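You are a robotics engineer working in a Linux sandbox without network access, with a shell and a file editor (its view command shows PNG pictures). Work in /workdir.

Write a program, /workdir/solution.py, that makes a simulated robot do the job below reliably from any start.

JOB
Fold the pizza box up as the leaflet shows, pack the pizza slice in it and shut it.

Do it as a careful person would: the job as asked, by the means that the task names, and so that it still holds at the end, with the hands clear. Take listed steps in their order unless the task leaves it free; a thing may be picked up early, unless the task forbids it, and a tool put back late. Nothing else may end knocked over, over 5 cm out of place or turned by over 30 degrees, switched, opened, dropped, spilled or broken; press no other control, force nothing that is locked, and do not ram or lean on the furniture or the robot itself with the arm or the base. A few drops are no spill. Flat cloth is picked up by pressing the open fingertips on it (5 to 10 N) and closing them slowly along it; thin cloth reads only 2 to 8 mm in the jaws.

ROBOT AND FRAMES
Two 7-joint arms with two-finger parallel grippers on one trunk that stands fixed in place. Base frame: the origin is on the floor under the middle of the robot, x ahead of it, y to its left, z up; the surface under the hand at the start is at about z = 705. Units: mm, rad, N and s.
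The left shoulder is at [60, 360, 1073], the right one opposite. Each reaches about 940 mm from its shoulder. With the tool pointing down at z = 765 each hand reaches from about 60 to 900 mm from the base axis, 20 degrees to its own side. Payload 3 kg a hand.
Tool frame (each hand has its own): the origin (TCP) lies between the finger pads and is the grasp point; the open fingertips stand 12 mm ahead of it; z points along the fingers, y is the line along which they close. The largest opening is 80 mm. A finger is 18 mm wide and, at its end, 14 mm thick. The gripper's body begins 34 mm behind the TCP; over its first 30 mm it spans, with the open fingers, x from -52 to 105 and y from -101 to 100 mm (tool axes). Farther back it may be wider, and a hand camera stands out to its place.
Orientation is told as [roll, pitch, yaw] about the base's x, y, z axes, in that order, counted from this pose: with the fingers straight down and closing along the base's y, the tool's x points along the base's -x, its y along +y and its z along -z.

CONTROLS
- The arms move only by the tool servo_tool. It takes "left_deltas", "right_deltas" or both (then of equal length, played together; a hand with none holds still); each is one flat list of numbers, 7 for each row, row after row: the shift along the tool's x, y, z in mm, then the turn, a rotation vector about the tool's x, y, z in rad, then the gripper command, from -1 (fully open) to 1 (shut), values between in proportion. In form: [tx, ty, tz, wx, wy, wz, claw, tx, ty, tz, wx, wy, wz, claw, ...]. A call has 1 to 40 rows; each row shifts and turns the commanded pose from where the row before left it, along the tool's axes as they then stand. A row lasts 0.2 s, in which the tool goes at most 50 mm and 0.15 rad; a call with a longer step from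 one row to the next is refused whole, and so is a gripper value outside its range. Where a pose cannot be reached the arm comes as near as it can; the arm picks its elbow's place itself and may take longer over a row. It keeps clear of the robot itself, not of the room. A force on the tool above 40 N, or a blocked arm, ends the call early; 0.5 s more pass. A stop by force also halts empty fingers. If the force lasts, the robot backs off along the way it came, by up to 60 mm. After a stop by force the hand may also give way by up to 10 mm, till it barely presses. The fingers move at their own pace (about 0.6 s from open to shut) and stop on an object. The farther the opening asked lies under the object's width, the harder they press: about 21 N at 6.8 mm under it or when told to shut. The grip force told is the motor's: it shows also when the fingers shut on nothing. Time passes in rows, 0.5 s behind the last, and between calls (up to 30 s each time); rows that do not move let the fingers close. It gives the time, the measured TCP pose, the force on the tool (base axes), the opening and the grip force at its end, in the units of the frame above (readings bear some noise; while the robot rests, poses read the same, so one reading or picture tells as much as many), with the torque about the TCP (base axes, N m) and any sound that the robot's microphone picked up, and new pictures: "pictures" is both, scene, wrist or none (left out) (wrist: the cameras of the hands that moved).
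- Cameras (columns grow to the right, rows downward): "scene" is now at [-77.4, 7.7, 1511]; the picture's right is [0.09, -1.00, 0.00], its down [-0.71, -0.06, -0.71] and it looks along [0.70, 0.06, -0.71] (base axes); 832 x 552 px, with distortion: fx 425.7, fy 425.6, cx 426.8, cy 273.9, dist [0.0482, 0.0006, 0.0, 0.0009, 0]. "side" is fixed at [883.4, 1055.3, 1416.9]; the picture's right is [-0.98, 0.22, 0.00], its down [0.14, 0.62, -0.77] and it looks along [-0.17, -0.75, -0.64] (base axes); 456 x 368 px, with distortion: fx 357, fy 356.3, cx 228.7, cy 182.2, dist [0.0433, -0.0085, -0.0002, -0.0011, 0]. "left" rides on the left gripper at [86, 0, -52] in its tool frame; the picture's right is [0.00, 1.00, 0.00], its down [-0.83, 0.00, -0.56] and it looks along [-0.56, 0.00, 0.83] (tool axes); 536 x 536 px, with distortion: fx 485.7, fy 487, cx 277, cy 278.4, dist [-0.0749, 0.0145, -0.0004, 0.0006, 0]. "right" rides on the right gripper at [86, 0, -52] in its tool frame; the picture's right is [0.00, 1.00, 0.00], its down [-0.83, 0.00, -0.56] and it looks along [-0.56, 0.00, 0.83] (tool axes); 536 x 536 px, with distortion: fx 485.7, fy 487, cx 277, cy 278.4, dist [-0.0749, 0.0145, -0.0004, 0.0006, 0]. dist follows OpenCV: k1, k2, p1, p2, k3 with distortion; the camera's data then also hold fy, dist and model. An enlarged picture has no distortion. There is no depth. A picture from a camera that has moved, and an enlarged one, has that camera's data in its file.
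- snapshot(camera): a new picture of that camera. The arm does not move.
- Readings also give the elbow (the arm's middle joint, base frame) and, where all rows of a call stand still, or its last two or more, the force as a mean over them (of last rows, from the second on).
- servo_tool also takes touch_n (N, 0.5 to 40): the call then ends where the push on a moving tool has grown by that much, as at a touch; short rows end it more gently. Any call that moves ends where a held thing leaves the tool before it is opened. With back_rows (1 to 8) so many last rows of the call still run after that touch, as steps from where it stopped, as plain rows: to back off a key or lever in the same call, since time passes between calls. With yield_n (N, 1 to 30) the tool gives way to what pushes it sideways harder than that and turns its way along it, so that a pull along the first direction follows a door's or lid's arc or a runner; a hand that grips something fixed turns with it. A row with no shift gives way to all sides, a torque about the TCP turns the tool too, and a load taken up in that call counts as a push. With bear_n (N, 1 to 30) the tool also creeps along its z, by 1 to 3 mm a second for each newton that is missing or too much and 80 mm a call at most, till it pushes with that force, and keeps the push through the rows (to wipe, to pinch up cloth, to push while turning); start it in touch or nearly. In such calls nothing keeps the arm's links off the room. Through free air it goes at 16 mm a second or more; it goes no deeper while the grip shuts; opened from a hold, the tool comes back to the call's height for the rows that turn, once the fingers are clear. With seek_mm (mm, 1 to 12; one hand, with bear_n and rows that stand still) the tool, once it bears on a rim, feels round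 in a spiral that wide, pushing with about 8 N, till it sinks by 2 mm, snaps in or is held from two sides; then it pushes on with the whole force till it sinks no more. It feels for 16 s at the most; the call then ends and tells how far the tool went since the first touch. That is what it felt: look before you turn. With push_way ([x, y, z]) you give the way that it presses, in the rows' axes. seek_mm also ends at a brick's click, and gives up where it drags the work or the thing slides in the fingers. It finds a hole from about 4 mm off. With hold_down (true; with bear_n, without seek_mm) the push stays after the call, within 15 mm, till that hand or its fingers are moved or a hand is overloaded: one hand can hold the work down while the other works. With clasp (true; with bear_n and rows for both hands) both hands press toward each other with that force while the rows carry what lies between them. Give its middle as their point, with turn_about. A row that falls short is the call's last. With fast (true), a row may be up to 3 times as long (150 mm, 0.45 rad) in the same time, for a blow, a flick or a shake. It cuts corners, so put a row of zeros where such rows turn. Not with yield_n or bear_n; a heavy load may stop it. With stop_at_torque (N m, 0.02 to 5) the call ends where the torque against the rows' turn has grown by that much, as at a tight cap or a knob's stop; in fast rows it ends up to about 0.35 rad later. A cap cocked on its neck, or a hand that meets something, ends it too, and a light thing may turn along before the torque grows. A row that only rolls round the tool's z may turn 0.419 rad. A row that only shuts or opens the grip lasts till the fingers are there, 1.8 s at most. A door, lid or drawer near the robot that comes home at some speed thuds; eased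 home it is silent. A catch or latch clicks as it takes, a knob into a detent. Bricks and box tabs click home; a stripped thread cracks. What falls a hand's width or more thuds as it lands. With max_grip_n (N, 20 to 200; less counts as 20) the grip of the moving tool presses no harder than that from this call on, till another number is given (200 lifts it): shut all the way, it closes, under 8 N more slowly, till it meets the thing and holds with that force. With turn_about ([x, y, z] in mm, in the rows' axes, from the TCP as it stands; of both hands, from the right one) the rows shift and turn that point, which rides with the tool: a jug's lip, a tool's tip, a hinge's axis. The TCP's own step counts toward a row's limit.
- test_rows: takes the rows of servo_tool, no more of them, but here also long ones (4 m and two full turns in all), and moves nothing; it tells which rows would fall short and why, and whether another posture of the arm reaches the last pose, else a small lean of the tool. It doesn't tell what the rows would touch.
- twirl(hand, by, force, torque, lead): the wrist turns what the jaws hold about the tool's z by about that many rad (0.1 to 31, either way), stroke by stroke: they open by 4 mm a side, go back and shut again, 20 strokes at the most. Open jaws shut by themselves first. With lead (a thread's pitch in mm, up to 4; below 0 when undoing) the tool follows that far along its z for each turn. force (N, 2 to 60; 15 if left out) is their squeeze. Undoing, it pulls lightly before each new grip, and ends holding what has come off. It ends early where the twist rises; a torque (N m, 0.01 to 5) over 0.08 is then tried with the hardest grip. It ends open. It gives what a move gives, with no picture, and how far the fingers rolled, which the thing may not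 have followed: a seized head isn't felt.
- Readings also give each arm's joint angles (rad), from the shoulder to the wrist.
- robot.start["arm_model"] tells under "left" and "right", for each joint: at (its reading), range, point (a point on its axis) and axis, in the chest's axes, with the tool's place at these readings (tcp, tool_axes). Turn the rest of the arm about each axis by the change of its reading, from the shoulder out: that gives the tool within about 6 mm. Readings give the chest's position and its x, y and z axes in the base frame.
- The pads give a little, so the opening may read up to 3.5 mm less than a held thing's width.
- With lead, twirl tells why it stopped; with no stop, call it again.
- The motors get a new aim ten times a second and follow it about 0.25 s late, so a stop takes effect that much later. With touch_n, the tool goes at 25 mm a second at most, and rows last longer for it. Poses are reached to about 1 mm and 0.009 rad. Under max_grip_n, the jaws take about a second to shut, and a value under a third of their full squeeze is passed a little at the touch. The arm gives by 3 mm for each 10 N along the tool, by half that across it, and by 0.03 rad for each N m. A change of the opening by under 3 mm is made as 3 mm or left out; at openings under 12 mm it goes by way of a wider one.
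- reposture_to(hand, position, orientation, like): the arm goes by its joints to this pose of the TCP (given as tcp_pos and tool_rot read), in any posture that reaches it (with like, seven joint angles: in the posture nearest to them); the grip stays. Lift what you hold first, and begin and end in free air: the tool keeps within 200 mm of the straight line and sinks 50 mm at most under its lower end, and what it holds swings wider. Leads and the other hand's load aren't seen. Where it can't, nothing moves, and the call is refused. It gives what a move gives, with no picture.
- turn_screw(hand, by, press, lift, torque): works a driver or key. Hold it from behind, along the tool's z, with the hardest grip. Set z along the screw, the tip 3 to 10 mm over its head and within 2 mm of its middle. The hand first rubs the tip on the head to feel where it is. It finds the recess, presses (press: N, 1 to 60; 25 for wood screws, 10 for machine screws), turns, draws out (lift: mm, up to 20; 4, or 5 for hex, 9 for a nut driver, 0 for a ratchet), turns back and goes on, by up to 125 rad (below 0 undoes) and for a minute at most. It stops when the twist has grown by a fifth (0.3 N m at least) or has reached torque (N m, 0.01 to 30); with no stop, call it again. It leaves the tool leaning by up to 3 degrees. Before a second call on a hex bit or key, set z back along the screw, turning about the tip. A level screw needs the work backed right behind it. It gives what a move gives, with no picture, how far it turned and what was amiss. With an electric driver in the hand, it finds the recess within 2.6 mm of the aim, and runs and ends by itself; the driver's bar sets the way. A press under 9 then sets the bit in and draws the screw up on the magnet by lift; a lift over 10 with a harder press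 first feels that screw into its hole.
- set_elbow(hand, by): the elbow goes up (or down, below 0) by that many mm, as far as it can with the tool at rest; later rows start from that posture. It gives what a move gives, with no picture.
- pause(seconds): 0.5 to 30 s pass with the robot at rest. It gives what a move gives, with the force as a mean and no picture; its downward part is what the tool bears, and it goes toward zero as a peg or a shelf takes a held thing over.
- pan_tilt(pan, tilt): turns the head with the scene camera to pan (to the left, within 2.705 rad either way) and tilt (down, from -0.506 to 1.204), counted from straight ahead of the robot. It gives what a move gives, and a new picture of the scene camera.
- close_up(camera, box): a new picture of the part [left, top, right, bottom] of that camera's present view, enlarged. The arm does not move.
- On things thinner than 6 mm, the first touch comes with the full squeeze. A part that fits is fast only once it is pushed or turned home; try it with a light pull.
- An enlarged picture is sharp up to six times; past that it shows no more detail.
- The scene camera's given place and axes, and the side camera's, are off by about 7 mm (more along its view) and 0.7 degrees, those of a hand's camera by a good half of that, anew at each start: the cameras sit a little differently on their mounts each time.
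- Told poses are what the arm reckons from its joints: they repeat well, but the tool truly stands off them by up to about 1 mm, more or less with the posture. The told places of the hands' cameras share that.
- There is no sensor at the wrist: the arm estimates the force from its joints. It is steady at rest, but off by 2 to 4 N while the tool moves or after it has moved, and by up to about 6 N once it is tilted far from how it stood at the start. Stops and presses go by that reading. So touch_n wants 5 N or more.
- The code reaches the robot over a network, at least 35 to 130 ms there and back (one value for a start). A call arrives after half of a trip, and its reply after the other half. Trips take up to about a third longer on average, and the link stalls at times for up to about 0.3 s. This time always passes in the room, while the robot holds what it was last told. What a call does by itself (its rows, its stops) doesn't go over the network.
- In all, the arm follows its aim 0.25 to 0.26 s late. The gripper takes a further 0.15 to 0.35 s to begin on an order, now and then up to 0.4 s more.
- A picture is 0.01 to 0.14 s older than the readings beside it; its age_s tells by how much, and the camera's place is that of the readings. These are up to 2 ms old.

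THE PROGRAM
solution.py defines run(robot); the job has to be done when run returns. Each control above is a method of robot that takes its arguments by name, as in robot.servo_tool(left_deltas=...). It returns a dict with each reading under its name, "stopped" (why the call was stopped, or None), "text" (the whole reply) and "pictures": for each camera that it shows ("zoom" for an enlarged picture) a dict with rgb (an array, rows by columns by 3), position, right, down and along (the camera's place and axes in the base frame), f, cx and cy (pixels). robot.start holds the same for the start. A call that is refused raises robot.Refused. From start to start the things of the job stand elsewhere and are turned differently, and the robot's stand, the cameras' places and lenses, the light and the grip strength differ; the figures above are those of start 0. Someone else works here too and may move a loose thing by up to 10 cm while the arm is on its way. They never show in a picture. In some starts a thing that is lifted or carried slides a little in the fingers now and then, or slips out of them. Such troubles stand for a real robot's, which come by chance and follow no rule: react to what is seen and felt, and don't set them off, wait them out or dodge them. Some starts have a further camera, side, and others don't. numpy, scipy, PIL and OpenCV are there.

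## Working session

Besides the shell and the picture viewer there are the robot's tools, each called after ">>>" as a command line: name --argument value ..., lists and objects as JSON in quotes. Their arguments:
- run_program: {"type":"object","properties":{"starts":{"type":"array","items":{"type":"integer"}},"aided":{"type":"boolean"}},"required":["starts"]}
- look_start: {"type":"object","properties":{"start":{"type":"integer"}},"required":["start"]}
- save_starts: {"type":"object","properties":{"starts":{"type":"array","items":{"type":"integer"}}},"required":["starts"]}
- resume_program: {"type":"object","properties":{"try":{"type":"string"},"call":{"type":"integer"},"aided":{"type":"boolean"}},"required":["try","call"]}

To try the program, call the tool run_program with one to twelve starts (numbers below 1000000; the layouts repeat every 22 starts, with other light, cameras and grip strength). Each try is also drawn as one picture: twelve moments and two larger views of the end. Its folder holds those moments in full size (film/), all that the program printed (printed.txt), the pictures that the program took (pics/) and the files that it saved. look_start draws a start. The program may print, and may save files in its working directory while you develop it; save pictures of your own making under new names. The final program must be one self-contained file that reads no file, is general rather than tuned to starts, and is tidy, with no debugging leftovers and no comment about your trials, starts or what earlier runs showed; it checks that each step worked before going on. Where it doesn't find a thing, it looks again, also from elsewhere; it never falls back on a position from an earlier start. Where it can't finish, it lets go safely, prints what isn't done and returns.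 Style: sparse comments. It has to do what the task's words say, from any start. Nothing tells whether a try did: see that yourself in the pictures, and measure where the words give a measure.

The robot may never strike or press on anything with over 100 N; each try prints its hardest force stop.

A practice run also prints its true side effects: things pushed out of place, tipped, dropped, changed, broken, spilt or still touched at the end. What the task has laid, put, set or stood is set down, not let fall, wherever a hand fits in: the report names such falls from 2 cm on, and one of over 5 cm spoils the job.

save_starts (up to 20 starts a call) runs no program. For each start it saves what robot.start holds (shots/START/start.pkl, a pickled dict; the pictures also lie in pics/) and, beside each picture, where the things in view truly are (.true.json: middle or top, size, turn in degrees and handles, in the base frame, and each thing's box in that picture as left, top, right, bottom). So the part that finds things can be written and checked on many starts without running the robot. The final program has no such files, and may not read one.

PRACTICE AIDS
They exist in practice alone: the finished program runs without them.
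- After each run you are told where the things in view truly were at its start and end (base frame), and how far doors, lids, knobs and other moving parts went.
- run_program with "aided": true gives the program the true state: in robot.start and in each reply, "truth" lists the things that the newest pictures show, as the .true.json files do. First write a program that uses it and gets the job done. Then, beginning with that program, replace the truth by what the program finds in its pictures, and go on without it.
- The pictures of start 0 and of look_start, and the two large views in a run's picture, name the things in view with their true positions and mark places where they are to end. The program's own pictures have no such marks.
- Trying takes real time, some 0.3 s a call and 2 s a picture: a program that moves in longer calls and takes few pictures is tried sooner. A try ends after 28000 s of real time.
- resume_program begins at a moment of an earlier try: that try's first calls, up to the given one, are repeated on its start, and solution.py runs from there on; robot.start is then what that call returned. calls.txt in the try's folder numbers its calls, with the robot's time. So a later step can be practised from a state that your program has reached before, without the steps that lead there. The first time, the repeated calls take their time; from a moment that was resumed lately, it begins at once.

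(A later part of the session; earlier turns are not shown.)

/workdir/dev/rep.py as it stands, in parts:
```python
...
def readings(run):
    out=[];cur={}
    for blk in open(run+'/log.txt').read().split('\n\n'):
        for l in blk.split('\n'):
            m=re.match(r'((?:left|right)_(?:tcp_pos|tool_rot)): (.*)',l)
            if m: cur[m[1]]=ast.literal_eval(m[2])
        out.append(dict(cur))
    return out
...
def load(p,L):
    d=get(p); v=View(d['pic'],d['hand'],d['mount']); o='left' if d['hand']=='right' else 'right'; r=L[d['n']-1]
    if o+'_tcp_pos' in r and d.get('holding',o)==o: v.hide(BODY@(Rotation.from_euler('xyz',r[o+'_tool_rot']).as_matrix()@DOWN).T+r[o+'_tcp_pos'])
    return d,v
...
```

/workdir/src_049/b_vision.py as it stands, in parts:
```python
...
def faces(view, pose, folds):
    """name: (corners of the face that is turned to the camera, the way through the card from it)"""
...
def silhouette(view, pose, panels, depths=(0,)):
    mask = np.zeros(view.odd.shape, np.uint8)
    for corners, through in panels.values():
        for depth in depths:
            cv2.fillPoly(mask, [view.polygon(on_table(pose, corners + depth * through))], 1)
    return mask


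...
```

```bash
cd /workdir/runs; for s in 44 50 56 58 61 64; do echo "=== $s"; awk '/^STEP 9/{f=1} /^STEP 10/{f=0} f' 050_start$s/trace.txt | cut -c1-230 | head -32; done
```

```text
=== 44
STEP 9
156 416.6 serv swing<roll_inner r tip -0.7,-164.8,123.0 F -0.3,-0.1,-2.2 g 44.6 @565.9,185.6,-1.0 
157 418.5 serv roll_inner<g r tip -1.2,-150.8,70.8 F -0.4,-0.3,-0.8 g 44.6 @565.9,185.6,-1.0 
158 421.1 serv roll_inner<g r tip -0.6,-108.2,55.4 F 2.5,-0.9,-0.8 g 44.6 top=6 inner=85 front=55 @565.9,185.6,-1.0 
159 422.9 serv roll_inner<g r tip -1.1,-85.0,57.9 F -0.9,-0.2,-2.2 g 44.6 inner=88 front=66 near=87 @565.8,185.5,-0.9 
160 424.4 serv roll_inner<g r tip -0.6,-64.3,60.8 F -0.4,-0.9,0.2 g 44.9 inner=75 front=84 near_front=89 far_front=89 @565.8,185.5,-0.9 
161 425.8 serv roll_inner<g r tip -0.4,-58.4,58.4 F 0.3,-1.5,-0.4 g 44.9 inner=91 @565.8,185.5,-0.9 
162 427.0 serv roll_inner<g r tip -0.9,-56.7,54.8 F 1.1,-0.2,-0.3 g 44.6 inner=103 top=9 front=86 @565.8,185.5,-0.9 
163 429.9 serv bear<roll_inner r tip -1.1,-55.9,24.8 F 1.0,1.6,0.3 g 44.9 inner=127 front=89 top=11 @565.8,185.5,-0.9 
164 432.9 serv bear<roll_inner r tip -0.7,-53.6,21.2 F -5.2,-0.7,15.2 g 44.9 inner=123 top=13 @565.8,185.5,-0.9 
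165 433.7 serv roll_inner<g r tip -1.1,-54.9,21.5 F 1.5,3.0,-0.9 g 45.1 top=11 @565.8,185.5,-0.9 
166 437.3 serv roll_inner<g r tip 0.5,-71.0,21.6 F -0.9,-6.3,0.8 g 9.0 top=57 @566.6,185.0,-1.0 
167 438.9 serv roll_inner<g r tip 0.5,-70.7,21.9 F 1.6,3.7,-1.5 g 13.6 top=53 @566.6,185.0,-1.0 
168 441.9 serv bear<roll_inner r tip 1.0,-69.2,17.8 F -5.5,-0.5,21.6 g 13.6 inner=105 top=70 @566.6,185.0,-1.0 
169 443.0 serv roll_inner<g r tip 0.5,-70.9,18.7 F 0.8,2.7,1.0 g 24.6 top=64 @566.6,185.0,-1.0 
170 444.6 serv swing<roll_inner r tip -0.9,-68.1,77.3 F 0.5,-1.0,0.1 g 24.6 top=37 inner=84 front=79 lid=4 back=2 @566.8,185.4,-1.3 !stopped in row 4 (left hand): the force on the tool passed its limit at 40 N (the readings are fr
171 447.2 serv free_hands<recover l tip 2.3,157.4,238.7 F -0.1,-2.2,-0.7 g 80.0 r tip -1.0,-67.5,236.8 F 0.7,-1.2,-0.7 g 24.6 inner=74 near_front=86 far_front=86 front=52 far_back=86 back=-1 lid=1 @566.8,195.0,-1.5 
172 448.4 serv swing<recover r tip -1.2,-67.8,261.7 F -0.1,0.4,-2.5 g 24.6 @566.8,195.0,-1.5 
173 451.7 serv swing<recover r tip 0.7,-197.1,268.8 F -0.6,1.1,-1.8 g 80.0 @566.8,195.0,-1.5 
174 452.9 repo keep_elbow<swing @566.8,195.0,-1.5 
175 454.5 repo keep_elbow<swing @566.8,195.0,-1.5 
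176 455.7 serv swing<recover l tip 2.2,156.8,263.3 F -1.4,-1.0,-0.9 g 80.0 @566.8,195.0,-1.5 
177 457.2 serv swing<recover l tip 0.3,228.2,268.5 F -0.7,-2.4,0.6 g 80.0 @566.9,195.0,-1.5 
178 460.6 serv swing<look r tip -80.3,-94.4,290.7 F 0.0,-1.1,-1.4 g 80.0 @566.8,195.0,-1.5 
179  snap view<view @566.8,195.0,-1.5 
  SEE  (-2.7,-8.4,-0.4 q0.4)
STEP 9
180 464.5 serv swing<press l tip -0.8,161.0,139.3 F 0.2,-1.1,-0.6 g 80.0 @566.7,195.0,-1.5 
181 466.7 serv press<hold l tip -0.9,161.4,7.5 F -0.2,-0.7,2.4 g 80.0 @566.8,195.0,-1.5 
182 468.8 serv bear<bear_down l tip -0.6,161.3,6.4 F -3.0,-0.6,24.1 g 80.0 @566.8,195.0,-1.5 
183 470.8 serv swing<roll_inner r tip -1.4,-161.3,125.6 F -1.0,0.3,-0.5 g 45.1 @566.8,195.0,-1.5 
184 472.0 serv roll_inner<g r tip -0.3,-147.6,72.5 F -0.4,0.4,-1.4 g 45.1 @566.8,195.0,-1.5 
=== 50
STEP 9
158 428.3 serv swing<roll_inner r tip -0.0,-167.5,124.2 F 1.5,0.5,-2.9 g 44.9 @612.8,158.0,2.3 
159 429.5 serv roll_inner<g r tip -0.9,-151.7,71.7 F 0.5,0.6,-1.5 g 44.9 @612.8,158.0,2.3 
160 432.2 serv roll_inner<g r tip 0.4,-109.1,55.1 F -1.0,0.8,-0.2 g 44.9 top=80 front=49 @612.8,158.1,2.3 
161 433.8 serv roll_inner<g r tip -0.2,-86.3,59.1 F -0.9,-0.7,-1.4 g 44.9 top=82 front=62 @612.7,158.0,2.4 
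162 435.5 serv roll_inner<g r tip -0.4,-66.2,61.4 F 0.4,-0.6,-1.0 g 45.1 top=70 front=81 near_front=88 far_front=88 far=86 @612.7,158.0,2.4 
163 436.9 serv roll_inner<g r tip -0.1,-59.9,60.2 F -0.9,0.0,1.3 g 44.9 top=80 inner=11 front=84 near_front=92 far_front=92 @612.7,158.0,2.4 
164 438.2 serv roll_inner<g r tip -0.4,-57.3,56.1 F -0.2,0.5,2.7 g 44.9 top=93 front=86 near=90 far=90 @612.7,158.0,2.4 
165 441.2 serv bear<roll_inner r tip -0.0,-57.7,39.5 F -0.4,0.5,2.6 g 44.9 inner=30 top=97 front=88 near_front=90 far_front=90 @612.7,158.0,2.4 
166 444.3 serv bear<roll_inner r tip 0.6,-57.2,16.5 F -8.1,-2.2,15.9 g 45.1 inner=49 @612.7,158.0,2.4 
167 445.1 serv roll_inner<g r tip -0.3,-57.5,16.7 F -0.1,1.3,0.5 g 45.1 @612.7,158.0,2.4 
168 448.4 serv roll_inner<g r tip 0.0,-64.4,24.8 F -2.8,2.1,3.7 g 19.5 inner=77 top=88 @612.7,158.0,2.4 
169 452.3 serv roll_inner<g r tip -0.1,-69.9,23.8 F -1.6,1.0,5.4 g 9.2 inner=109 front=90 top=72 @612.7,158.0,2.4 
170 454.0 serv roll_inner<g r tip 0.2,-70.9,22.2 F -1.4,0.1,-0.2 g 13.2 inner=97 top=82 @612.7,158.0,2.4 !heard: click, click
171 457.0 serv bear<roll_inner r tip 0.5,-69.4,16.4 F -10.6,-4.6,23.0 g 13.2 inner=90 top=90 @612.7,158.0,2.4 
172 458.3 serv roll_inner<g r tip 0.2,-71.3,16.7 F -0.3,-1.2,0.3 g 24.1 @612.7,158.0,2.4 
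173 459.9 serv swing<roll_inner r tip 0.9,-70.9,86.6 F -0.3,0.2,1.4 g 24.1 @612.7,158.0,2.4 
174 461.4 serv swing<roll_inner r tip 0.1,-89.4,119.9 F -0.1,-0.2,-0.2 g 30.2 @612.8,158.1,2.3 
175 462.9 repo keep_elbow<swing @612.8,158.1,2.3 
=== 56
STEP 9
149 411.7 serv swing<roll_inner r tip 0.2,-165.1,123.9 F -0.7,0.9,-0.6 g 44.7 @527.7,245.8,-6.6 
150 412.9 serv roll_inner<g r tip -0.2,-150.4,71.8 F 0.4,-0.6,0.0 g 44.7 @527.7,245.8,-6.6 
151 415.5 serv roll_inner<g r tip -0.3,-108.6,56.1 F 0.3,-2.0,0.8 g 44.9 top=14 inner=76 front=59 @527.7,245.8,-6.6 
152 417.1 serv roll_inner<g r tip -0.5,-85.2,58.3 F -0.8,-0.5,-1.2 g 44.7 front=74 near_front=88 far_front=88 @527.8,245.8,-6.6 
153 418.7 serv roll_inner<g r tip -0.7,-65.1,60.7 F 0.1,-1.0,-0.5 g 45.1 inner=67 front=86 @527.8,245.8,-6.6 
154 420.2 serv roll_inner<g r tip -0.6,-58.5,59.7 F 0.4,-1.3,-0.1 g 44.9 inner=80 front=88 far_front=89 @527.8,245.8,-6.6 
155 421.4 serv roll_inner<g r tip -0.7,-57.5,54.8 F 0.2,-2.2,-0.8 g 44.9 inner=95 top=17 @527.8,245.8,-6.6 
156 424.4 serv bear<roll_inner r tip -0.7,-55.5,21.4 F -2.9,0.6,10.3 g 44.9 inner=116 top=20 @527.8,245.8,-6.6 
157 427.4 serv bear<roll_inner r tip -0.5,-54.8,21.5 F -4.2,0.0,15.2 g 45.1 front=90 near_front=90 @527.8,245.8,-6.6 
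158 428.2 serv roll_inner<g r tip -0.6,-55.9,21.3 F 0.6,3.1,-0.5 g 45.1 front=88 @527.8,245.8,-6.6 
159 431.4 serv roll_inner<g r tip 0.9,-71.4,22.0 F -3.7,-12.7,2.4 g 9.2 inner=123 front=90 top=56 @529.0,246.5,-6.4 
160 433.0 serv roll_inner<g r tip -0.4,-69.7,23.1 F -0.6,2.8,-1.5 g 13.8 top=51 @529.0,246.6,-6.4 
161 436.5 serv bear<roll_inner r tip 0.3,-69.1,18.6 F -5.8,-3.9,20.7 g 14.5 inner=108 top=65 @529.0,246.6,-6.4 
162 437.6 serv roll_inner<g r tip -0.2,-70.3,19.2 F -0.8,0.6,1.6 g 23.6 top=62 @529.0,246.5,-6.4 
163 439.3 serv swing<roll_inner r tip -1.5,-66.8,80.9 F -0.4,-0.0,-1.0 g 24.0 top=38 inner=94 front=85 lid=7 back=2 near_back=87 far_back=87 @529.0,239.4,-6.3 !stopped in row 4 (left hand): the force on the tool passed its limit a
164 441.9 serv free_hands<recover l tip 2.7,155.5,239.8 F -0.5,1.8,0.0 g 79.7 r tip -1.4,-67.3,237.4 F -0.3,1.3,-1.0 g 23.5 inner=71 top=33 near_front=86 far_front=86 front=52 lid=3 back=-0 @531.7,262.8,-6.3 
165 443.1 serv swing<recover r tip -1.6,-67.3,262.0 F 1.1,1.2,-1.4 g 23.5 @531.7,262.8,-6.3 
166 446.5 serv swing<recover r tip -0.5,-197.8,267.7 F 0.0,1.4,-1.6 g 80.1 @531.7,262.8,-6.3 
167 447.7 serv swing<recover l tip 2.4,155.1,264.1 F -1.7,2.1,-0.9 g 79.7 @531.7,262.8,-6.3 
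168 449.2 serv swing<recover l tip -0.4,228.8,267.8 F -0.4,0.4,-1.2 g 79.7 @531.6,262.9,-6.3 
169 452.6 serv swing<look r tip -78.6,-95.2,290.9 F -1.0,0.4,-1.2 g 80.1 @531.7,262.8,-6.2 
170 454.3 repo keep_elbow<swing @531.7,262.8,-6.2 
171  snap view<view @531.7,262.8,-6.2 
  SEE  (-0.9,2.9,0.0 q0.8)
STEP 9
172 458.2 serv swing<press l tip -0.2,160.2,140.0 F -0.8,1.6,-1.3 g 79.7 @531.9,262.8,-6.2 
173 460.4 serv press<hold l tip -1.1,159.6,8.3 F 0.5,2.2,0.7 g 79.7 @532.0,263.0,-6.1 
174 462.6 serv bear<bear_down l tip -0.7,159.7,6.7 F -6.8,-0.0,21.0 g 79.1 lid=1 @532.0,263.3,-6.1 
175 464.6 serv swing<roll_inner r tip -1.1,-163.7,125.4 F -0.9,0.8,-0.3 g 45.1 @532.0,263.4,-6.1 
176 465.8 serv roll_inner<g r tip -0.9,-148.7,73.0 F -0.8,-0.4,-1.8 g 45.1 @532.0,263.4,-6.1 
177 468.4 serv roll_inner<g r tip 0.2,-106.4,56.3 F -1.9,-1.6,-0.7 g 45.1 @532.0,263.4,-6.1 
=== 58
STEP 9
156 414.9 serv swing<roll_inner r tip 0.1,-165.0,123.2 F 0.4,1.5,0.9 g 44.6 @525.6,187.0,1.9 
157 416.3 serv roll_inner<g r tip -0.5,-149.9,71.0 F 0.3,-0.8,0.6 g 44.6 @525.6,187.0,1.9 
158 418.8 serv roll_inner<g r tip -0.4,-107.6,55.8 F -0.1,-0.9,2.2 g 44.6 top=12 inner=78 front=59 @525.6,187.0,1.9 
159 420.4 serv roll_inner<g r tip -0.5,-84.7,58.3 F -0.5,-1.6,1.0 g 44.6 inner=75 front=75 near_front=88 far_front=88 @525.6,187.0,2.1 
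160 422.0 serv roll_inner<g r tip -0.9,-64.2,60.3 F 0.6,-1.7,-0.4 g 44.8 inner=69 front=86 @525.6,187.0,2.1 
161 423.4 serv roll_inner<g r tip -0.4,-58.0,59.4 F -0.0,-1.1,0.4 g 44.6 inner=82 @525.6,187.0,2.1 
162 424.6 serv roll_inner<g r tip -0.3,-56.3,54.9 F -1.1,-0.9,0.6 g 44.6 inner=95 top=15 front=88 @525.6,187.0,2.1 
163 427.5 serv bear<roll_inner r tip -1.2,-55.7,26.2 F -0.2,0.6,0.2 g 44.8 inner=118 top=17 @525.6,187.0,2.1 
164 430.5 serv bear<roll_inner r tip -0.8,-54.9,21.4 F -4.7,-2.8,14.4 g 45.4 far_front=90 @525.6,187.0,2.1 
165 431.3 serv roll_inner<g r tip -1.0,-55.7,22.8 F 0.6,0.6,-1.3 g 45.2 @525.6,187.0,2.1 
166 435.0 serv roll_inner<g r tip 0.9,-71.2,21.8 F -1.8,-10.4,1.2 g 8.8 inner=122 front=90 top=57 near_front=90 @527.0,188.0,2.2 
167 436.5 serv roll_inner<g r tip 0.1,-69.9,22.8 F 0.8,0.9,0.6 g 13.1 inner=120 top=54 @526.8,188.0,2.2 
168 439.5 serv bear<roll_inner r tip 1.2,-69.1,18.6 F -5.7,-4.7,22.2 g 14.0 inner=110 top=64 @526.8,188.0,2.2 
169 440.7 serv roll_inner<g r tip 0.3,-70.9,19.2 F 0.6,0.7,0.3 g 24.1 top=58 @526.8,188.0,2.2 
170 442.2 serv swing<roll_inner r tip -1.2,-66.1,69.3 F -0.2,-1.1,-0.7 g 24.5 front=89 top=46 lid=10 back=3 far_back=87 near_back=87 @527.2,178.8,2.5 !stopped in row 4 (left hand): the force on the tool passed its limit at 40 N (t
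171 443.9 serv free_hands<recover r tip -1.3,-66.5,67.9 F -1.0,-1.6,-1.0 g 38.5 inner=91 top=36 front=83 lid=5 @527.0,176.8,2.3 
172 446.5 serv free_hands<recover l tip 1.6,157.5,238.3 F 4.1,0.8,-2.4 g 79.9 r tip -0.9,-66.5,237.0 F -1.2,-0.9,0.4 g 38.3 inner=71 top=32 near_front=86 far_front=86 front=52 lid=3 back=-0 @526.4,199.8,1.9 
173 447.7 serv swing<recover r tip -1.4,-66.7,262.3 F -1.0,-1.8,1.0 g 38.3 @526.4,199.8,1.9 
174 451.0 serv swing<recover r tip -0.2,-197.2,267.5 F 1.4,-0.3,-0.3 g 79.9 @526.4,199.7,2.0 
175 452.4 repo keep_elbow<swing @526.4,199.7,2.0 
176 454.0 repo keep_elbow<swing @526.4,199.7,2.0 
177 455.1 serv swing<recover l tip 1.6,156.3,263.2 F 4.0,1.5,-1.5 g 79.9 @526.4,199.8,1.9 
178 456.9 serv swing<recover l tip 0.7,228.3,268.5 F 1.7,0.1,-1.5 g 79.9 @526.4,199.8,2.0 
179 460.2 serv swing<look r tip -79.7,-94.8,291.4 F 1.5,-1.1,-1.0 g 79.9 @526.4,199.8,2.0 
180  snap view<view @526.4,199.8,2.0 
  SEE  (-2.4,2.5,0.1 q0.8)
STEP 9
181 463.4 serv swing<press l tip -1.2,159.3,139.2 F 2.3,2.5,0.9 g 79.9 @526.4,199.7,1.9 
182 465.5 serv press<hold l tip 0.3,159.2,7.2 F 4.3,1.2,-0.1 g 79.9 lid=1 @526.4,199.9,2.0 
183 467.7 serv bear<bear_down l tip 0.2,159.4,6.4 F -0.2,2.3,20.7 g 79.9 @526.4,199.9,2.0 
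184 469.7 serv swing<roll_inner r tip -1.4,-162.1,125.3 F 0.0,0.7,0.3 g 44.8 @526.4,200.0,2.0 
=== 61
STEP 9
158 408.7 serv swing<roll_inner r tip 0.2,-165.0,124.3 F 0.0,-5.0,-1.7 g 44.9 @617.8,154.0,-1.5 
159 410.3 repo keep_elbow<swing @617.8,154.0,-1.5 
160 411.7 repo keep_elbow<swing @617.8,154.0,-1.5 
161 413.6 serv roll_inner<g r tip -1.1,-147.9,73.0 F -0.8,-4.3,-1.8 g 44.9 @617.8,154.2,-1.5 
162 416.2 serv roll_inner<g r tip -1.2,-105.5,56.9 F -0.4,-4.8,-0.2 g 44.9 top=79 inner=4 front=53 @617.8,154.2,-1.5 
163 417.7 serv roll_inner<g r tip -1.4,-82.5,59.6 F -0.6,-4.4,-2.2 g 44.9 top=81 front=65 @617.7,154.2,-1.6 
164 419.3 serv roll_inner<g r tip -1.0,-62.4,62.2 F -0.2,-6.9,-1.4 g 45.1 top=65 front=86 near_front=89 far_front=89 @617.7,154.2,-1.6 
165 420.6 serv roll_inner<g r tip -1.5,-56.0,60.0 F 0.4,-5.0,-1.6 g 45.1 top=79 inner=6 front=88 near_front=92 far_front=93 @617.7,154.2,-1.6 
166 421.8 serv roll_inner<g r tip -1.4,-53.8,57.0 F 0.4,-1.4,1.5 g 45.0 top=90 inner=10 near=89 far=90 @617.7,154.2,-1.6 
167 424.7 serv bear<roll_inner r tip -0.7,-53.2,36.9 F 0.7,-1.3,4.0 g 45.0 inner=28 top=98 far_front=90 @617.7,154.2,-1.6 
168 427.7 serv bear<roll_inner r tip -0.5,-53.4,16.0 F -4.8,-3.6,14.5 g 45.3 inner=46 near_front=90 @617.7,154.2,-1.6 
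169 428.4 serv roll_inner<g r tip -1.3,-53.2,16.4 F 0.8,0.9,-1.0 g 45.4 @617.7,154.2,-1.6 
170 431.6 serv roll_inner<g r tip -0.1,-64.5,23.6 F 1.7,6.0,-2.3 g 21.4 inner=68 top=94 @617.5,154.0,-1.6 
171 434.9 serv roll_inner<g r tip -0.5,-66.8,25.4 F -2.6,0.6,2.9 g 17.7 inner=84 top=83 @617.4,154.0,-1.6 
172 438.3 serv roll_inner<g r tip -0.3,-67.7,26.6 F -1.4,2.7,3.2 g 15.8 inner=92 top=78 @617.2,153.8,-1.7 
173 441.7 serv roll_inner<g r tip -0.5,-70.1,26.4 F -3.8,-0.5,4.3 g 10.3 inner=108 front=90 top=70 @617.3,153.8,-1.8 
174 443.6 serv roll_inner<g r tip -0.4,-68.9,23.5 F -1.3,2.9,-0.9 g 15.0 inner=97 top=74 @617.2,153.2,-1.7 
175 446.6 serv bear<roll_inner r tip 1.6,-68.2,17.9 F -5.4,-2.8,22.2 g 15.8 @617.2,153.2,-1.7 
176 447.8 serv roll_inner<g r tip 0.1,-70.9,17.8 F 0.7,-1.1,1.7 g 23.7 back=-2 @617.2,153.2,-1.7 
177 449.2 serv swing<roll_inner r tip 0.3,-70.5,85.0 F 0.4,-1.1,-2.2 g 23.7 @617.2,153.2,-1.7 
178 450.6 serv swing<roll_inner r tip -0.4,-90.2,120.8 F -1.3,-0.5,-0.5 g 29.7 @617.1,153.1,-1.8 
179 451.6 repo keep_elbow<swing @617.1,153.1,-1.8 
180 453.1 repo keep_elbow<swing @617.1,153.1,-1.8 
181 455.7 serv free_hands<recover l tip 0.2,158.2,230.3 F 0.2,-2.3,0.0 g 80.0 r tip 0.8,-90.8,238.4 F -0.7,-0.2,-1.5 g 29.7 @616.8,153.3,-1.8 
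182 456.8 serv swing<recover r tip 0.2,-90.8,263.2 F -1.5,-2.0,-3.3 g 29.7 @616.8,153.3,-1.8 
183 460.2 serv swing<recover r tip 0.2,-198.0,267.6 F 0.1,-1.3,0.1 g 79.6 @616.8,153.3,-1.7 
184 461.3 serv swing<recover l tip -0.0,158.0,255.7 F 1.2,0.2,-1.5 g 80.0 @616.9,153.3,-1.7 
185 463.1 serv swing<recover l tip 0.2,228.5,268.2 F 1.8,-2.4,0.7 g 80.0 @616.9,153.3,-1.7 
186 466.4 serv swing<look r tip -78.5,-94.0,290.9 F -0.3,-4.0,-1.5 g 79.6 @616.9,153.3,-1.7 
187  snap view<view @616.9,153.3,-1.7 
  SEE  (-1.5,38.0,-0.6 q0.8)
=== 64
STEP 9
157 417.6 serv swing<roll_inner r tip -1.0,-164.8,125.4 F 0.7,-3.9,0.7 g 44.9 @560.1,172.0,-0.8 
158 419.5 repo keep_elbow<swing @560.1,172.0,-0.8 
159 421.1 repo keep_elbow<swing @560.1,172.0,-0.8 
160 422.5 repo keep_elbow<swing @560.1,172.0,-0.8 
161 423.7 serv roll_inner<g r tip -0.5,-148.2,72.3 F -0.7,-1.7,0.5 g 44.9 @560.1,172.0,-0.8 
162 426.3 serv roll_inner<g r tip -0.2,-106.0,55.9 F 1.7,-2.8,1.5 g 44.9 top=82 front=49 @560.1,172.0,-0.8 
163 427.9 serv roll_inner<g r tip 0.5,-83.1,59.3 F 0.4,-3.3,1.6 g 45.1 front=63 @560.2,172.0,-0.8 
164 429.4 serv roll_inner<g r tip -0.4,-62.7,61.5 F 0.1,-3.3,0.6 g 45.1 top=66 front=84 near_front=89 far_front=89 near=86 @560.2,172.0,-0.8 
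165 430.9 serv roll_inner<g r tip -0.2,-56.1,59.8 F 1.1,-1.9,1.1 g 45.1 top=80 inner=7 front=87 near_front=92 far_front=92 @560.2,172.0,-0.8 
166 432.2 serv roll_inner<g r tip 0.1,-55.2,55.7 F -0.9,-0.6,2.9 g 44.9 top=92 inner=11 near_front=89 near=89 far=90 @560.2,172.0,-0.8 
167 435.1 serv bear<roll_inner r tip -0.2,-53.9,41.0 F 0.4,1.2,4.3 g 45.1 inner=24 top=98 front=88 @560.2,172.0,-0.8 
168 438.1 serv bear<roll_inner r tip 0.3,-53.8,15.4 F -4.6,-2.3,15.5 g 45.1 inner=47 far_front=90 @560.2,172.0,-0.8 
169 438.9 serv roll_inner<g r tip -0.2,-53.5,16.9 F -1.1,3.6,-0.6 g 45.4 @560.2,172.0,-0.8 
170 442.1 serv roll_inner<g r tip -0.3,-64.6,25.1 F -0.8,3.9,3.0 g 19.4 inner=75 top=89 @560.2,172.0,-0.8 
171 445.5 serv roll_inner<g r tip -0.3,-69.5,25.4 F -1.6,4.0,4.3 g 10.3 inner=108 front=90 top=70 @559.8,172.0,-0.8 
172 447.1 serv roll_inner<g r tip 0.3,-71.5,23.2 F -0.9,1.2,0.9 g 13.2 inner=98 top=81 @559.8,172.0,-0.8 !heard: click, click
173 450.1 serv bear<roll_inner r tip 0.7,-68.9,15.6 F -5.7,-3.4,21.7 g 13.0 inner=90 top=89 @560.0,172.0,-0.8 
174 451.3 serv roll_inner<g r tip 0.5,-71.7,16.4 F 0.4,-0.4,0.0 g 24.0 @560.2,172.0,-0.8 
175 452.7 serv swing<roll_inner r tip 0.6,-71.0,86.9 F -0.8,-0.2,-0.8 g 24.0 @560.2,172.0,-0.8 
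176 454.2 serv swing<roll_inner r tip -0.1,-89.8,120.0 F 0.7,0.9,0.8 g 30.0 @560.1,172.0,-0.8 
177 455.4 repo keep_elbow<swing @560.1,172.0,-0.8 
178 457.0 repo keep_elbow<swing @560.1,172.0,-0.8 
```

```bash
cd /workdir; cat dev/rep.py; cat dev/ov2.py; ls runs/050_start44/*.pkl; grep -n "SEE\|STEP" runs/050_start44/trace.txt | tail -40
```

```text
# offline replay of Job.see on saved views: python3 dev/rep.py "EXPR" RUNGLOB
import sys,pickle,glob,os,re,ast
sys.argv,A=[''],sys.argv; exec(open('/workdir/dev/ov.py').read().split("if __name__")[0]); exec(open('/workdir/src/c_rig.py').read())
THICK=2; LEVEL=0.11; CL=0.06; DEPTHS=(0,2)
exec(A[1])
def readings(run):
    out=[];cur={}
    for blk in open(run+'/log.txt').read().split('\n\n'):
        for l in blk.split('\n'):
            m=re.match(r'((?:left|right)_(?:tcp_pos|tool_rot)): (.*)',l)
            if m: cur[m[1]]=ast.literal_eval(m[2])
        out.append(dict(cur))
    return out
BODY=np.array([(x,y,z) for x in(-40,40) for y in(-105,105) for z in(-30,-260)])
def load(p,L):
    d=get(p); v=View(d['pic'],d['hand'],d['mount']); o='left' if d['hand']=='right' else 'right'; r=L[d['n']-1]
    if o+'_tcp_pos' in r and d.get('holding',o)==o: v.hide(BODY@(Rotation.from_euler('xyz',r[o+'_tool_rot']).as_matrix()@DOWN).T+r[o+'_tcp_pos'])
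    return d,v
def off(a,p): return np.r_[frame(p)[0].T[:2,:2]@(a-p)[:2],a[2]-p[2]]
if len(A)>2:
  import collections; R=collections.defaultdict(list)
  for run in sorted(glob.glob('/workdir/runs/'+A[2])):
    L=readings(run)
    for p in sorted(glob.glob(run+'/v*.pkl')):
        d,v=load(p,L)
        if d['by']!='see' or not d['mount'].any() or d['look'] is None: continue
        rng=d['look'][1]
        if '048' in run and d['look'][0][1]==-60 and d['folds']['top']>40: continue
        folds=d['folds']; d['sure']=set(PANELS)-family(['back']) if 0<folds['back']<80 else PANELS; rng={n:folds[n] if isinstance(x,tuple) else x for n,x in rng.items()}
        pose,q=fit([v],d['pose'],folds,d['sure'],near=True)
        if q<0.85:
            f=search(v,d['pose'],folds,d['sure'],24,5)
            if f[1]>max(q+0.1,0.55): pose,q=f
        e=[read_angle(v,pose,folds,n,np.arange(hi,-1,-2.))-d['a'][n]-(d['a']['inner'] if n=='top' else 0) for n,hi in rng.items()]
        key=str(d['look'][0][1])+''.join(n[-4:].replace('near','side').replace('far','side')+'+'*int(d['a'][n]+(d['a']['inner'] if n=='top' else 0)>50) for n in rng)
        if 'VERB' in globals() and (q<0.6 or (e and abs(e[0])>8)) and not key.endswith(('top+','back')): print(p[14:],round(q,2),np.round(e),end=' | ')
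        R[key].append([*off(pose,d['p']),q,e[0] if e else 0])
  for k,r in R.items():
    r=np.array(r); print(k,len(r),'med',np.median(r,0).round(1),'max',np.abs(r[:,:3]).max(0).round(1),'qmin',r[:,3].min().round(2),'ang',r[:,4].min().round(),r[:,4].max().round())
import sys; B=sys.argv; sys.argv=['',B[1]]; exec(open('/workdir/dev/rep.py').read())
ims=[]
for p in B[3:]:
    d,v=load(p,readings(os.path.dirname(p))); folds={**d['folds'],**d['a']}; pose=d['p']
    px,n=edge_pixels(v,pose,outline(v,pose,folds)); sc=borne_out(v,px,n); im=np.uint8(v.rgb[...,::-1]*(0.6+0.4*v.free[...,None])).copy()
    for q,s,ok in zip(px,sc,v.sees(px)):
        if ok: cv2.circle(im,tuple(np.int32(q)),2,(0,160,0) if s>0.35 else (255,0,0),-1)
    cv2.putText(im,f"{d['n']} {agreement(v,pose,folds):.2f}",(200,530),0,0.7,(0,0,0),2); ims.append(im)
    if 'ODD' in B[1]: ims.append(cv2.cvtColor(np.uint8(np.clip(v.odd/0.3,0,1)*255),cv2.COLOR_GRAY2BGR))
n=int(B[2])
while len(ims)%n: ims.append(0*ims[0])
im=np.vstack([np.hstack(ims[i:i+n]) for i in range(0,len(ims),n)]); f=min(1,1600/im.shape[1])
cv2.imwrite('/tmp/c.png',cv2.resize(im,None,fx=f,fy=f,interpolation=cv2.INTER_AREA))
runs/050_start44/v001.pkl
runs/050_start44/v003.pkl
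runs/050_start44/v008.pkl
runs/050_start44/v021.pkl
runs/050_start44/v025.pkl
runs/050_start44/v027.pkl
runs/050_start44/v031.pkl
runs/050_start44/v033.pkl
runs/050_start44/v035.pkl
runs/050_start44/v037.pkl
runs/050_start44/v053.pkl
runs/050_start44/v062.pkl
runs/050_start44/v077.pkl
runs/050_start44/v086.pkl
runs/050_start44/v125.pkl
runs/050_start44/v141.pkl
runs/050_start44/v148.pkl
runs/050_start44/v179.pkl
runs/050_start44/v206.pkl
runs/050_start44/v229.pkl
runs/050_start44/v252.pkl
runs/050_start44/v259.pkl
runs/050_start44/v279.pkl
runs/050_start44/v286.pkl
runs/050_start44/v299.pkl
runs/050_start44/v306.pkl
runs/050_start44/v319.pkl
runs/050_start44/v326.pkl
runs/050_start44/v344.pkl
runs/050_start44/v351.pkl
runs/050_start44/v353.pkl
runs/050_start44/v356.pkl
runs/050_start44/v358.pkl
runs/050_start44/v361.pkl
runs/050_start44/v363.pkl
runs/050_start44/v368.pkl
runs/050_start44/v373.pkl
runs/050_start44/v380.pkl
runs/050_start44/v382.pkl
runs/050_start44/v384.pkl
runs/050_start44/v386.pkl
runs/050_start44/v388.pkl
runs/050_start44/v390.pkl
runs/050_start44/v392.pkl
runs/050_start44/v397.pkl
runs/050_start44/v402.pkl
runs/050_start44/v409.pkl
runs/050_start44/v411.pkl
runs/050_start44/v413.pkl
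runs/050_start44/v415.pkl
runs/050_start44/v417.pkl
runs/050_start44/v419.pkl
runs/050_start44/v421.pkl
runs/050_start44/v428.pkl
runs/050_start44/v430.pkl
runs/050_start44/v432.pkl
runs/050_start44/v434.pkl
runs/050_start44/v436.pkl
runs/050_start44/v438.pkl
runs/050_start44/v440.pkl
132:STEP 7
140:STEP 8
144:  SEE  (-1.2,-0.4,-0.1 q0.7)
161:  SEE top=34/34 (-1.5,0.6,-0.2 q0.8)
169:  SEE  (-1.4,-0.8,-0.3 q0.6)
177:STEP 9
202:  SEE  (-2.7,-8.4,-0.4 q0.4)
203:STEP 9
231:  SEE  (-1.5,28.8,-0.5 q0.5)
232:STEP 9
256:  SEE  (-2.0,-1.6,-0.8 q0.4)
257:STEP 9
278:STEP 10
282:  SEE  (-0.1,0.4,0.0 q1.0)
290:  SEE  (-0.9,-1.2,-0.0 q0.9)
291:STEP 11
312:  SEE near_wing=34/36 (-0.7,2.7,-0.2 q1.0)
320:  SEE near_wing=96/95 (-0.5,2.8,-0.3 q0.9)
321:STEP 12
335:  SEE far_wing=34/34 (-2.7,3.5,-0.3 q0.9)
343:  SEE far_wing=96/95 (-2.4,2.3,-0.4 q0.8)
344:STEP 13
358:  SEE flap=34/36 (-5.1,0.6,-0.8 q1.0)
366:  SEE flap=69/68 (-4.6,2.1,-0.5 q1.0)
367:STEP 14
386:  SEE back=17/21 (-2.6,1.5,-0.3 q0.6)
394:  SEE back=36/36 (-3.5,1.4,0.1 q0.8)
395:STEP 15
403:  SEE  (-1.0,-2.3,-0.4 q0.4)
419:  SEE  (-45.3,-0.8,-2.7 q0.6)
427:  SEE  (-45.1,-1.3,-4.2 q0.4)
428:STEP 15
433:  SEE  (-45.2,-1.4,-3.6 q0.5)
452:  SEE  (-45.7,-1.1,-3.4 q0.4)
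460:  SEE  (-45.5,-0.8,-4.5 q0.3)
461:STEP 15
466:  SEE  (-44.9,-1.3,-3.1 q0.4)
482:  SEE  (-45.5,-0.8,-4.4 q0.4)
483:STEP 15
488:  SEE  (-45.1,-1.1,-3.7 q0.5)
```

```bash
cd /workdir; python3 dev/ov2.py "ODD=1" 4 runs/050_start44/v{179,206,358,373}.pkl runs/050_start61/v187.pkl runs/050_start50/$(ls runs/050_start50 | grep pkl | tail -3 | head -1)
```

```text
(no output)
```

View /tmp/c.png

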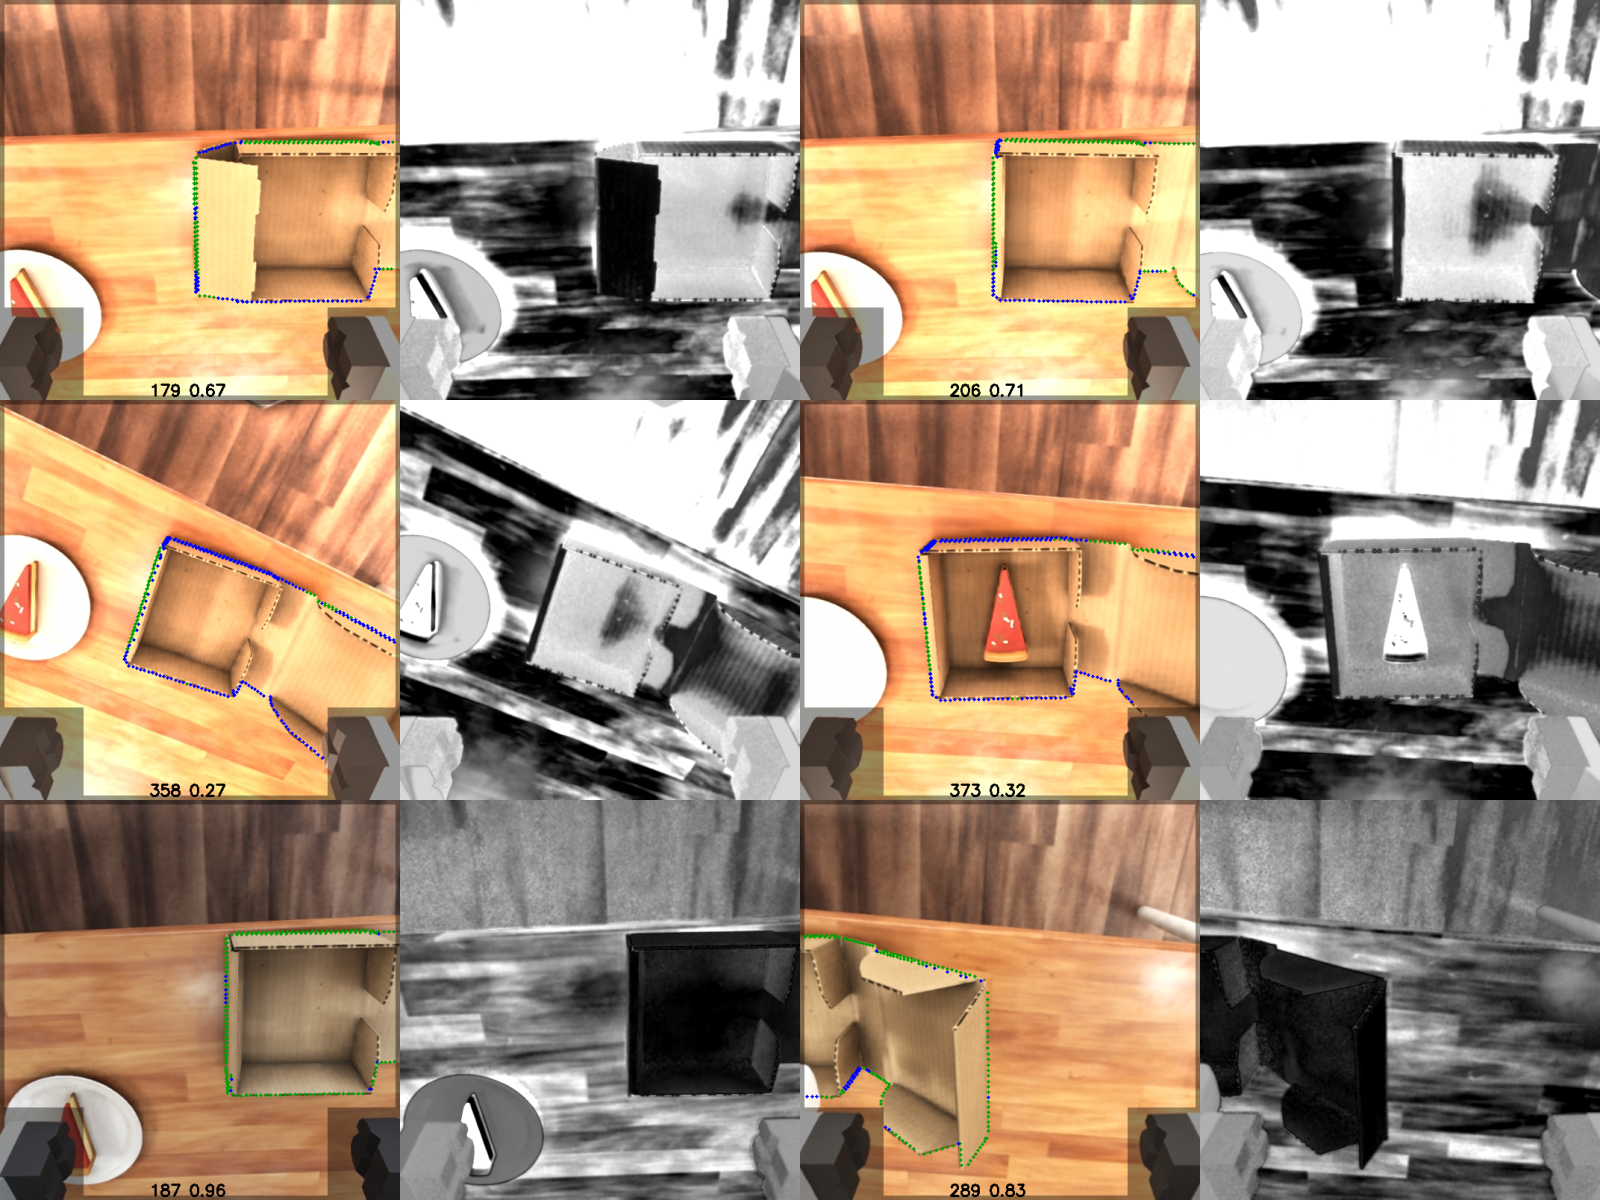

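```bash
cd /workdir; cat dev/ov.py | head -30; cat > /tmp/clip.py <<'E'
import pickle,glob,numpy as np
rows=[]
for s in sorted(glob.glob('/workdir/shots/*/start.pkl'),key=lambda p:int(p.split('/')[-2])):
    d=pickle.load(open(s,'rb'))
    for h in ('left','right'):
        im=d['pictures'][h]['rgb'][40:400,40:-40].reshape(-1,3).astype(float)
        rows.append((int(s.split('/')[-2]),h[0],round((im[:,0]>=250).mean(),2),round((im[:,1]>=250).mean(),2),np.median(im,0).astype(int).tolist()))
print(len(rows)); 
for r in sorted(rows,key=lambda r:-r[2])[:30]: print(r)
print([r[4] for r in sorted(rows,key=lambda r:r[4][0])[:8]])
E
python3 /tmp/clip.py
```

```text
# overlay: python3 dev/ov.py NCOL pkl... (true pose & angles, calibrated mount)
import sys,pickle,glob,os
exec(open('/workdir/src/a_model.py').read()+open('/workdir/src/b_vision.py').read())
def get(p):
    d=pickle.load(open(p,'rb'))
    if len(d['a'])<14:
        a={}; import re
        for l in open(os.path.dirname(os.path.abspath(p))+'/trace.txt'):
            m=re.match(r'(\d+) ',l)
            if m:
                if int(m[1])>d['n']: break
                a.update({k:float(v) for k,v in re.findall(r'(\w+)=(-?\d+)',l)})
        d['a']={**{k:0 for k in PANELS},**a,**d['a']}
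    if d['p'] is None: d['p']=d['pose']
    return d
def overlay(d,pose=None,folds=None,mount=None):
    v=View(d['pic'],d['hand'],d['mount'] if mount is None else mount); pose=d['p'] if pose is None else pose
    folds={**d['folds'],**d['a']} if folds is None else folds
    px,n=edge_pixels(v,pose,outline(v,pose,folds)); sc=borne_out(v,px,n); im=np.uint8(v.rgb[...,::-1]).copy()
    for p,s,ok in zip(px,sc,v.sees(px)):
        if ok: cv2.circle(im,tuple(np.int32(p)),2,(0,160,0) if s>0.35 else (255,0,0),-1)
    cv2.putText(im,f"{d['n']} {agreement(v,pose,folds):.2f}",(200,530),0,0.7,(0,0,0),2)
    return im
if __name__=='__main__':
    n=int(sys.argv[1]); ims=[overlay(get(p)) for p in sys.argv[2:]]
    while len(ims)%n: ims.append(0*ims[0])
    im=np.vstack([np.hstack(ims[i:i+n]) for i in range(0,len(ims),n)]); f=min(1,1600/im.shape[1])
    cv2.imwrite('/tmp/c.png',cv2.resize(im,None,fx=f,fy=f,interpolation=cv2.INTER_AREA))
160
(117, 'l', np.float64(0.65), np.float64(0.01), [253, 206, 146])
(7, 'l', np.float64(0.54), np.float64(0.0), [250, 210, 159])
(120, 'l', np.float64(0.43), np.float64(0.01), [248, 210, 164])
(31, 'l', np.float64(0.41), np.float64(0.01), [245, 201, 152])
(31, 'r', np.float64(0.3), np.float64(0.08), [239, 174, 116])
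(123, 'l', np.float64(0.22), np.float64(0.0), [241, 184, 133])
(115, 'r', np.float64(0.21), np.float64(0.09), [223, 150, 100])
(35, 'r', np.float64(0.19), np.float64(0.04), [233, 159, 105])
(7, 'r', np.float64(0.17), np.float64(0.08), [223, 151, 99])
(24, 'r', np.float64(0.15), np.float64(0.08), [223, 152, 102])
(116, 'r', np.float64(0.15), np.float64(0.11), [228, 171, 119])
(139, 'r', np.float64(0.14), np.float64(0.05), [214, 145, 93])
(11, 'l', np.float64(0.13), np.float64(0.0), [235, 204, 163])
(115, 'l', np.float64(0.12), np.float64(0.0), [220, 178, 132])
(10, 'l', np.float64(0.11), np.float64(0.0), [237, 193, 142])
(23, 'r', np.float64(0.11), np.float64(0.03), [215, 155, 100])
(30, 'r', np.float64(0.11), np.float64(0.08), [208, 144, 97])
(11, 'r', np.float64(0.1), np.float64(0.1), [217, 161, 112])
(135, 'r', np.float64(0.1), np.float64(0.07), [205, 141, 93])
(110, 'r', np.float64(0.09), np.float64(0.1), [198, 140, 100])
(119, 'r', np.float64(0.07), np.float64(0.03), [198, 134, 92])
(131, 'l', np.float64(0.07), np.float64(0.0), [235, 188, 147])
(106, 'r', np.float64(0.06), np.float64(0.02), [217, 161, 112])
(15, 'r', np.float64(0.05), np.float64(0.04), [215, 169, 119])
(32, 'r', np.float64(0.05), np.float64(0.04), [202, 134, 90])
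(39, 'r', np.float64(0.05), np.float64(0.01), [194, 128, 94])
(100, 'r', np.float64(0.04), np.float64(0.0), [207, 131, 86])
(112, 'l', np.float64(0.04), np.float64(0.0), [235, 208, 160])
(138, 'r', np.float64(0.04), np.float64(0.03), [196, 128, 89])
(4, 'r', np.float64(0.03), np.float64(0.0), [201, 133, 85])
[[103, 79, 57], [104, 73, 57], [151, 100, 63], [153, 116, 78], [158, 128, 98], [163, 108, 67], [164, 120, 84], [165, 118, 83]]
```

```bash
cd /workdir; cat > /tmp/px.py <<'E'
import sys; B=sys.argv; sys.argv=['','1']; exec(open('/workdir/dev/rep.py').read())
from PIL import Image, ImageDraw
ims=[]
for p in B[1:]:
    d,v=load(p,readings(os.path.dirname(p))); folds={**d['folds'],**d['a']}; pose=d['p']
    m=silhouette(v,pose,faces(v,pose,folds),(0,2))
    ins=(cv2.erode(m,np.ones((7,7)))>0)&(v.free>0); out=(cv2.dilate(m,np.ones((41,41)))>0)&(cv2.dilate(m,np.ones((7,7)))==0)&(v.free>0)
    rgb=cv2.GaussianBlur(v.rgb,(0,0),0.8); L=np.log(rgb+8)
    row=[]
    for X,Y,rx,ry in ((L[...,1],L[...,0]-L[...,1],(4,5.6),(0,0.7)),(L[...,1],L[...,1]-L[...,2],(4,5.6),(0,0.7))):
        im=np.zeros((200,260,3))
        for k,sel in ((1,ins),(2,out)):
            H=np.histogram2d(Y[sel],X[sel],(200,260),(ry,rx))[0]; im[...,k]=np.clip(np.log1p(H)/2.5,0,1)[::-1]*255
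        row.append(np.uint8(im))
    ims.append(np.hstack([cv2.resize(np.uint8(v.rgb[...,::-1]),(200,200))]+row))
while len(ims)%2: ims.append(0*ims[0])
cv2.imwrite('/tmp/c.png',np.vstack([np.hstack(ims[i:i+2]) for i in range(0,len(ims),2)]))
E
python3 /tmp/px.py runs/050_start44/v{037,125,179,373,021,286}.pkl runs/050_start61/v187.pkl runs/050_start58/v180.pkl runs/050_start56/v171.pkl runs/050_start50/v289.pkl
```

```text
(no output)
```

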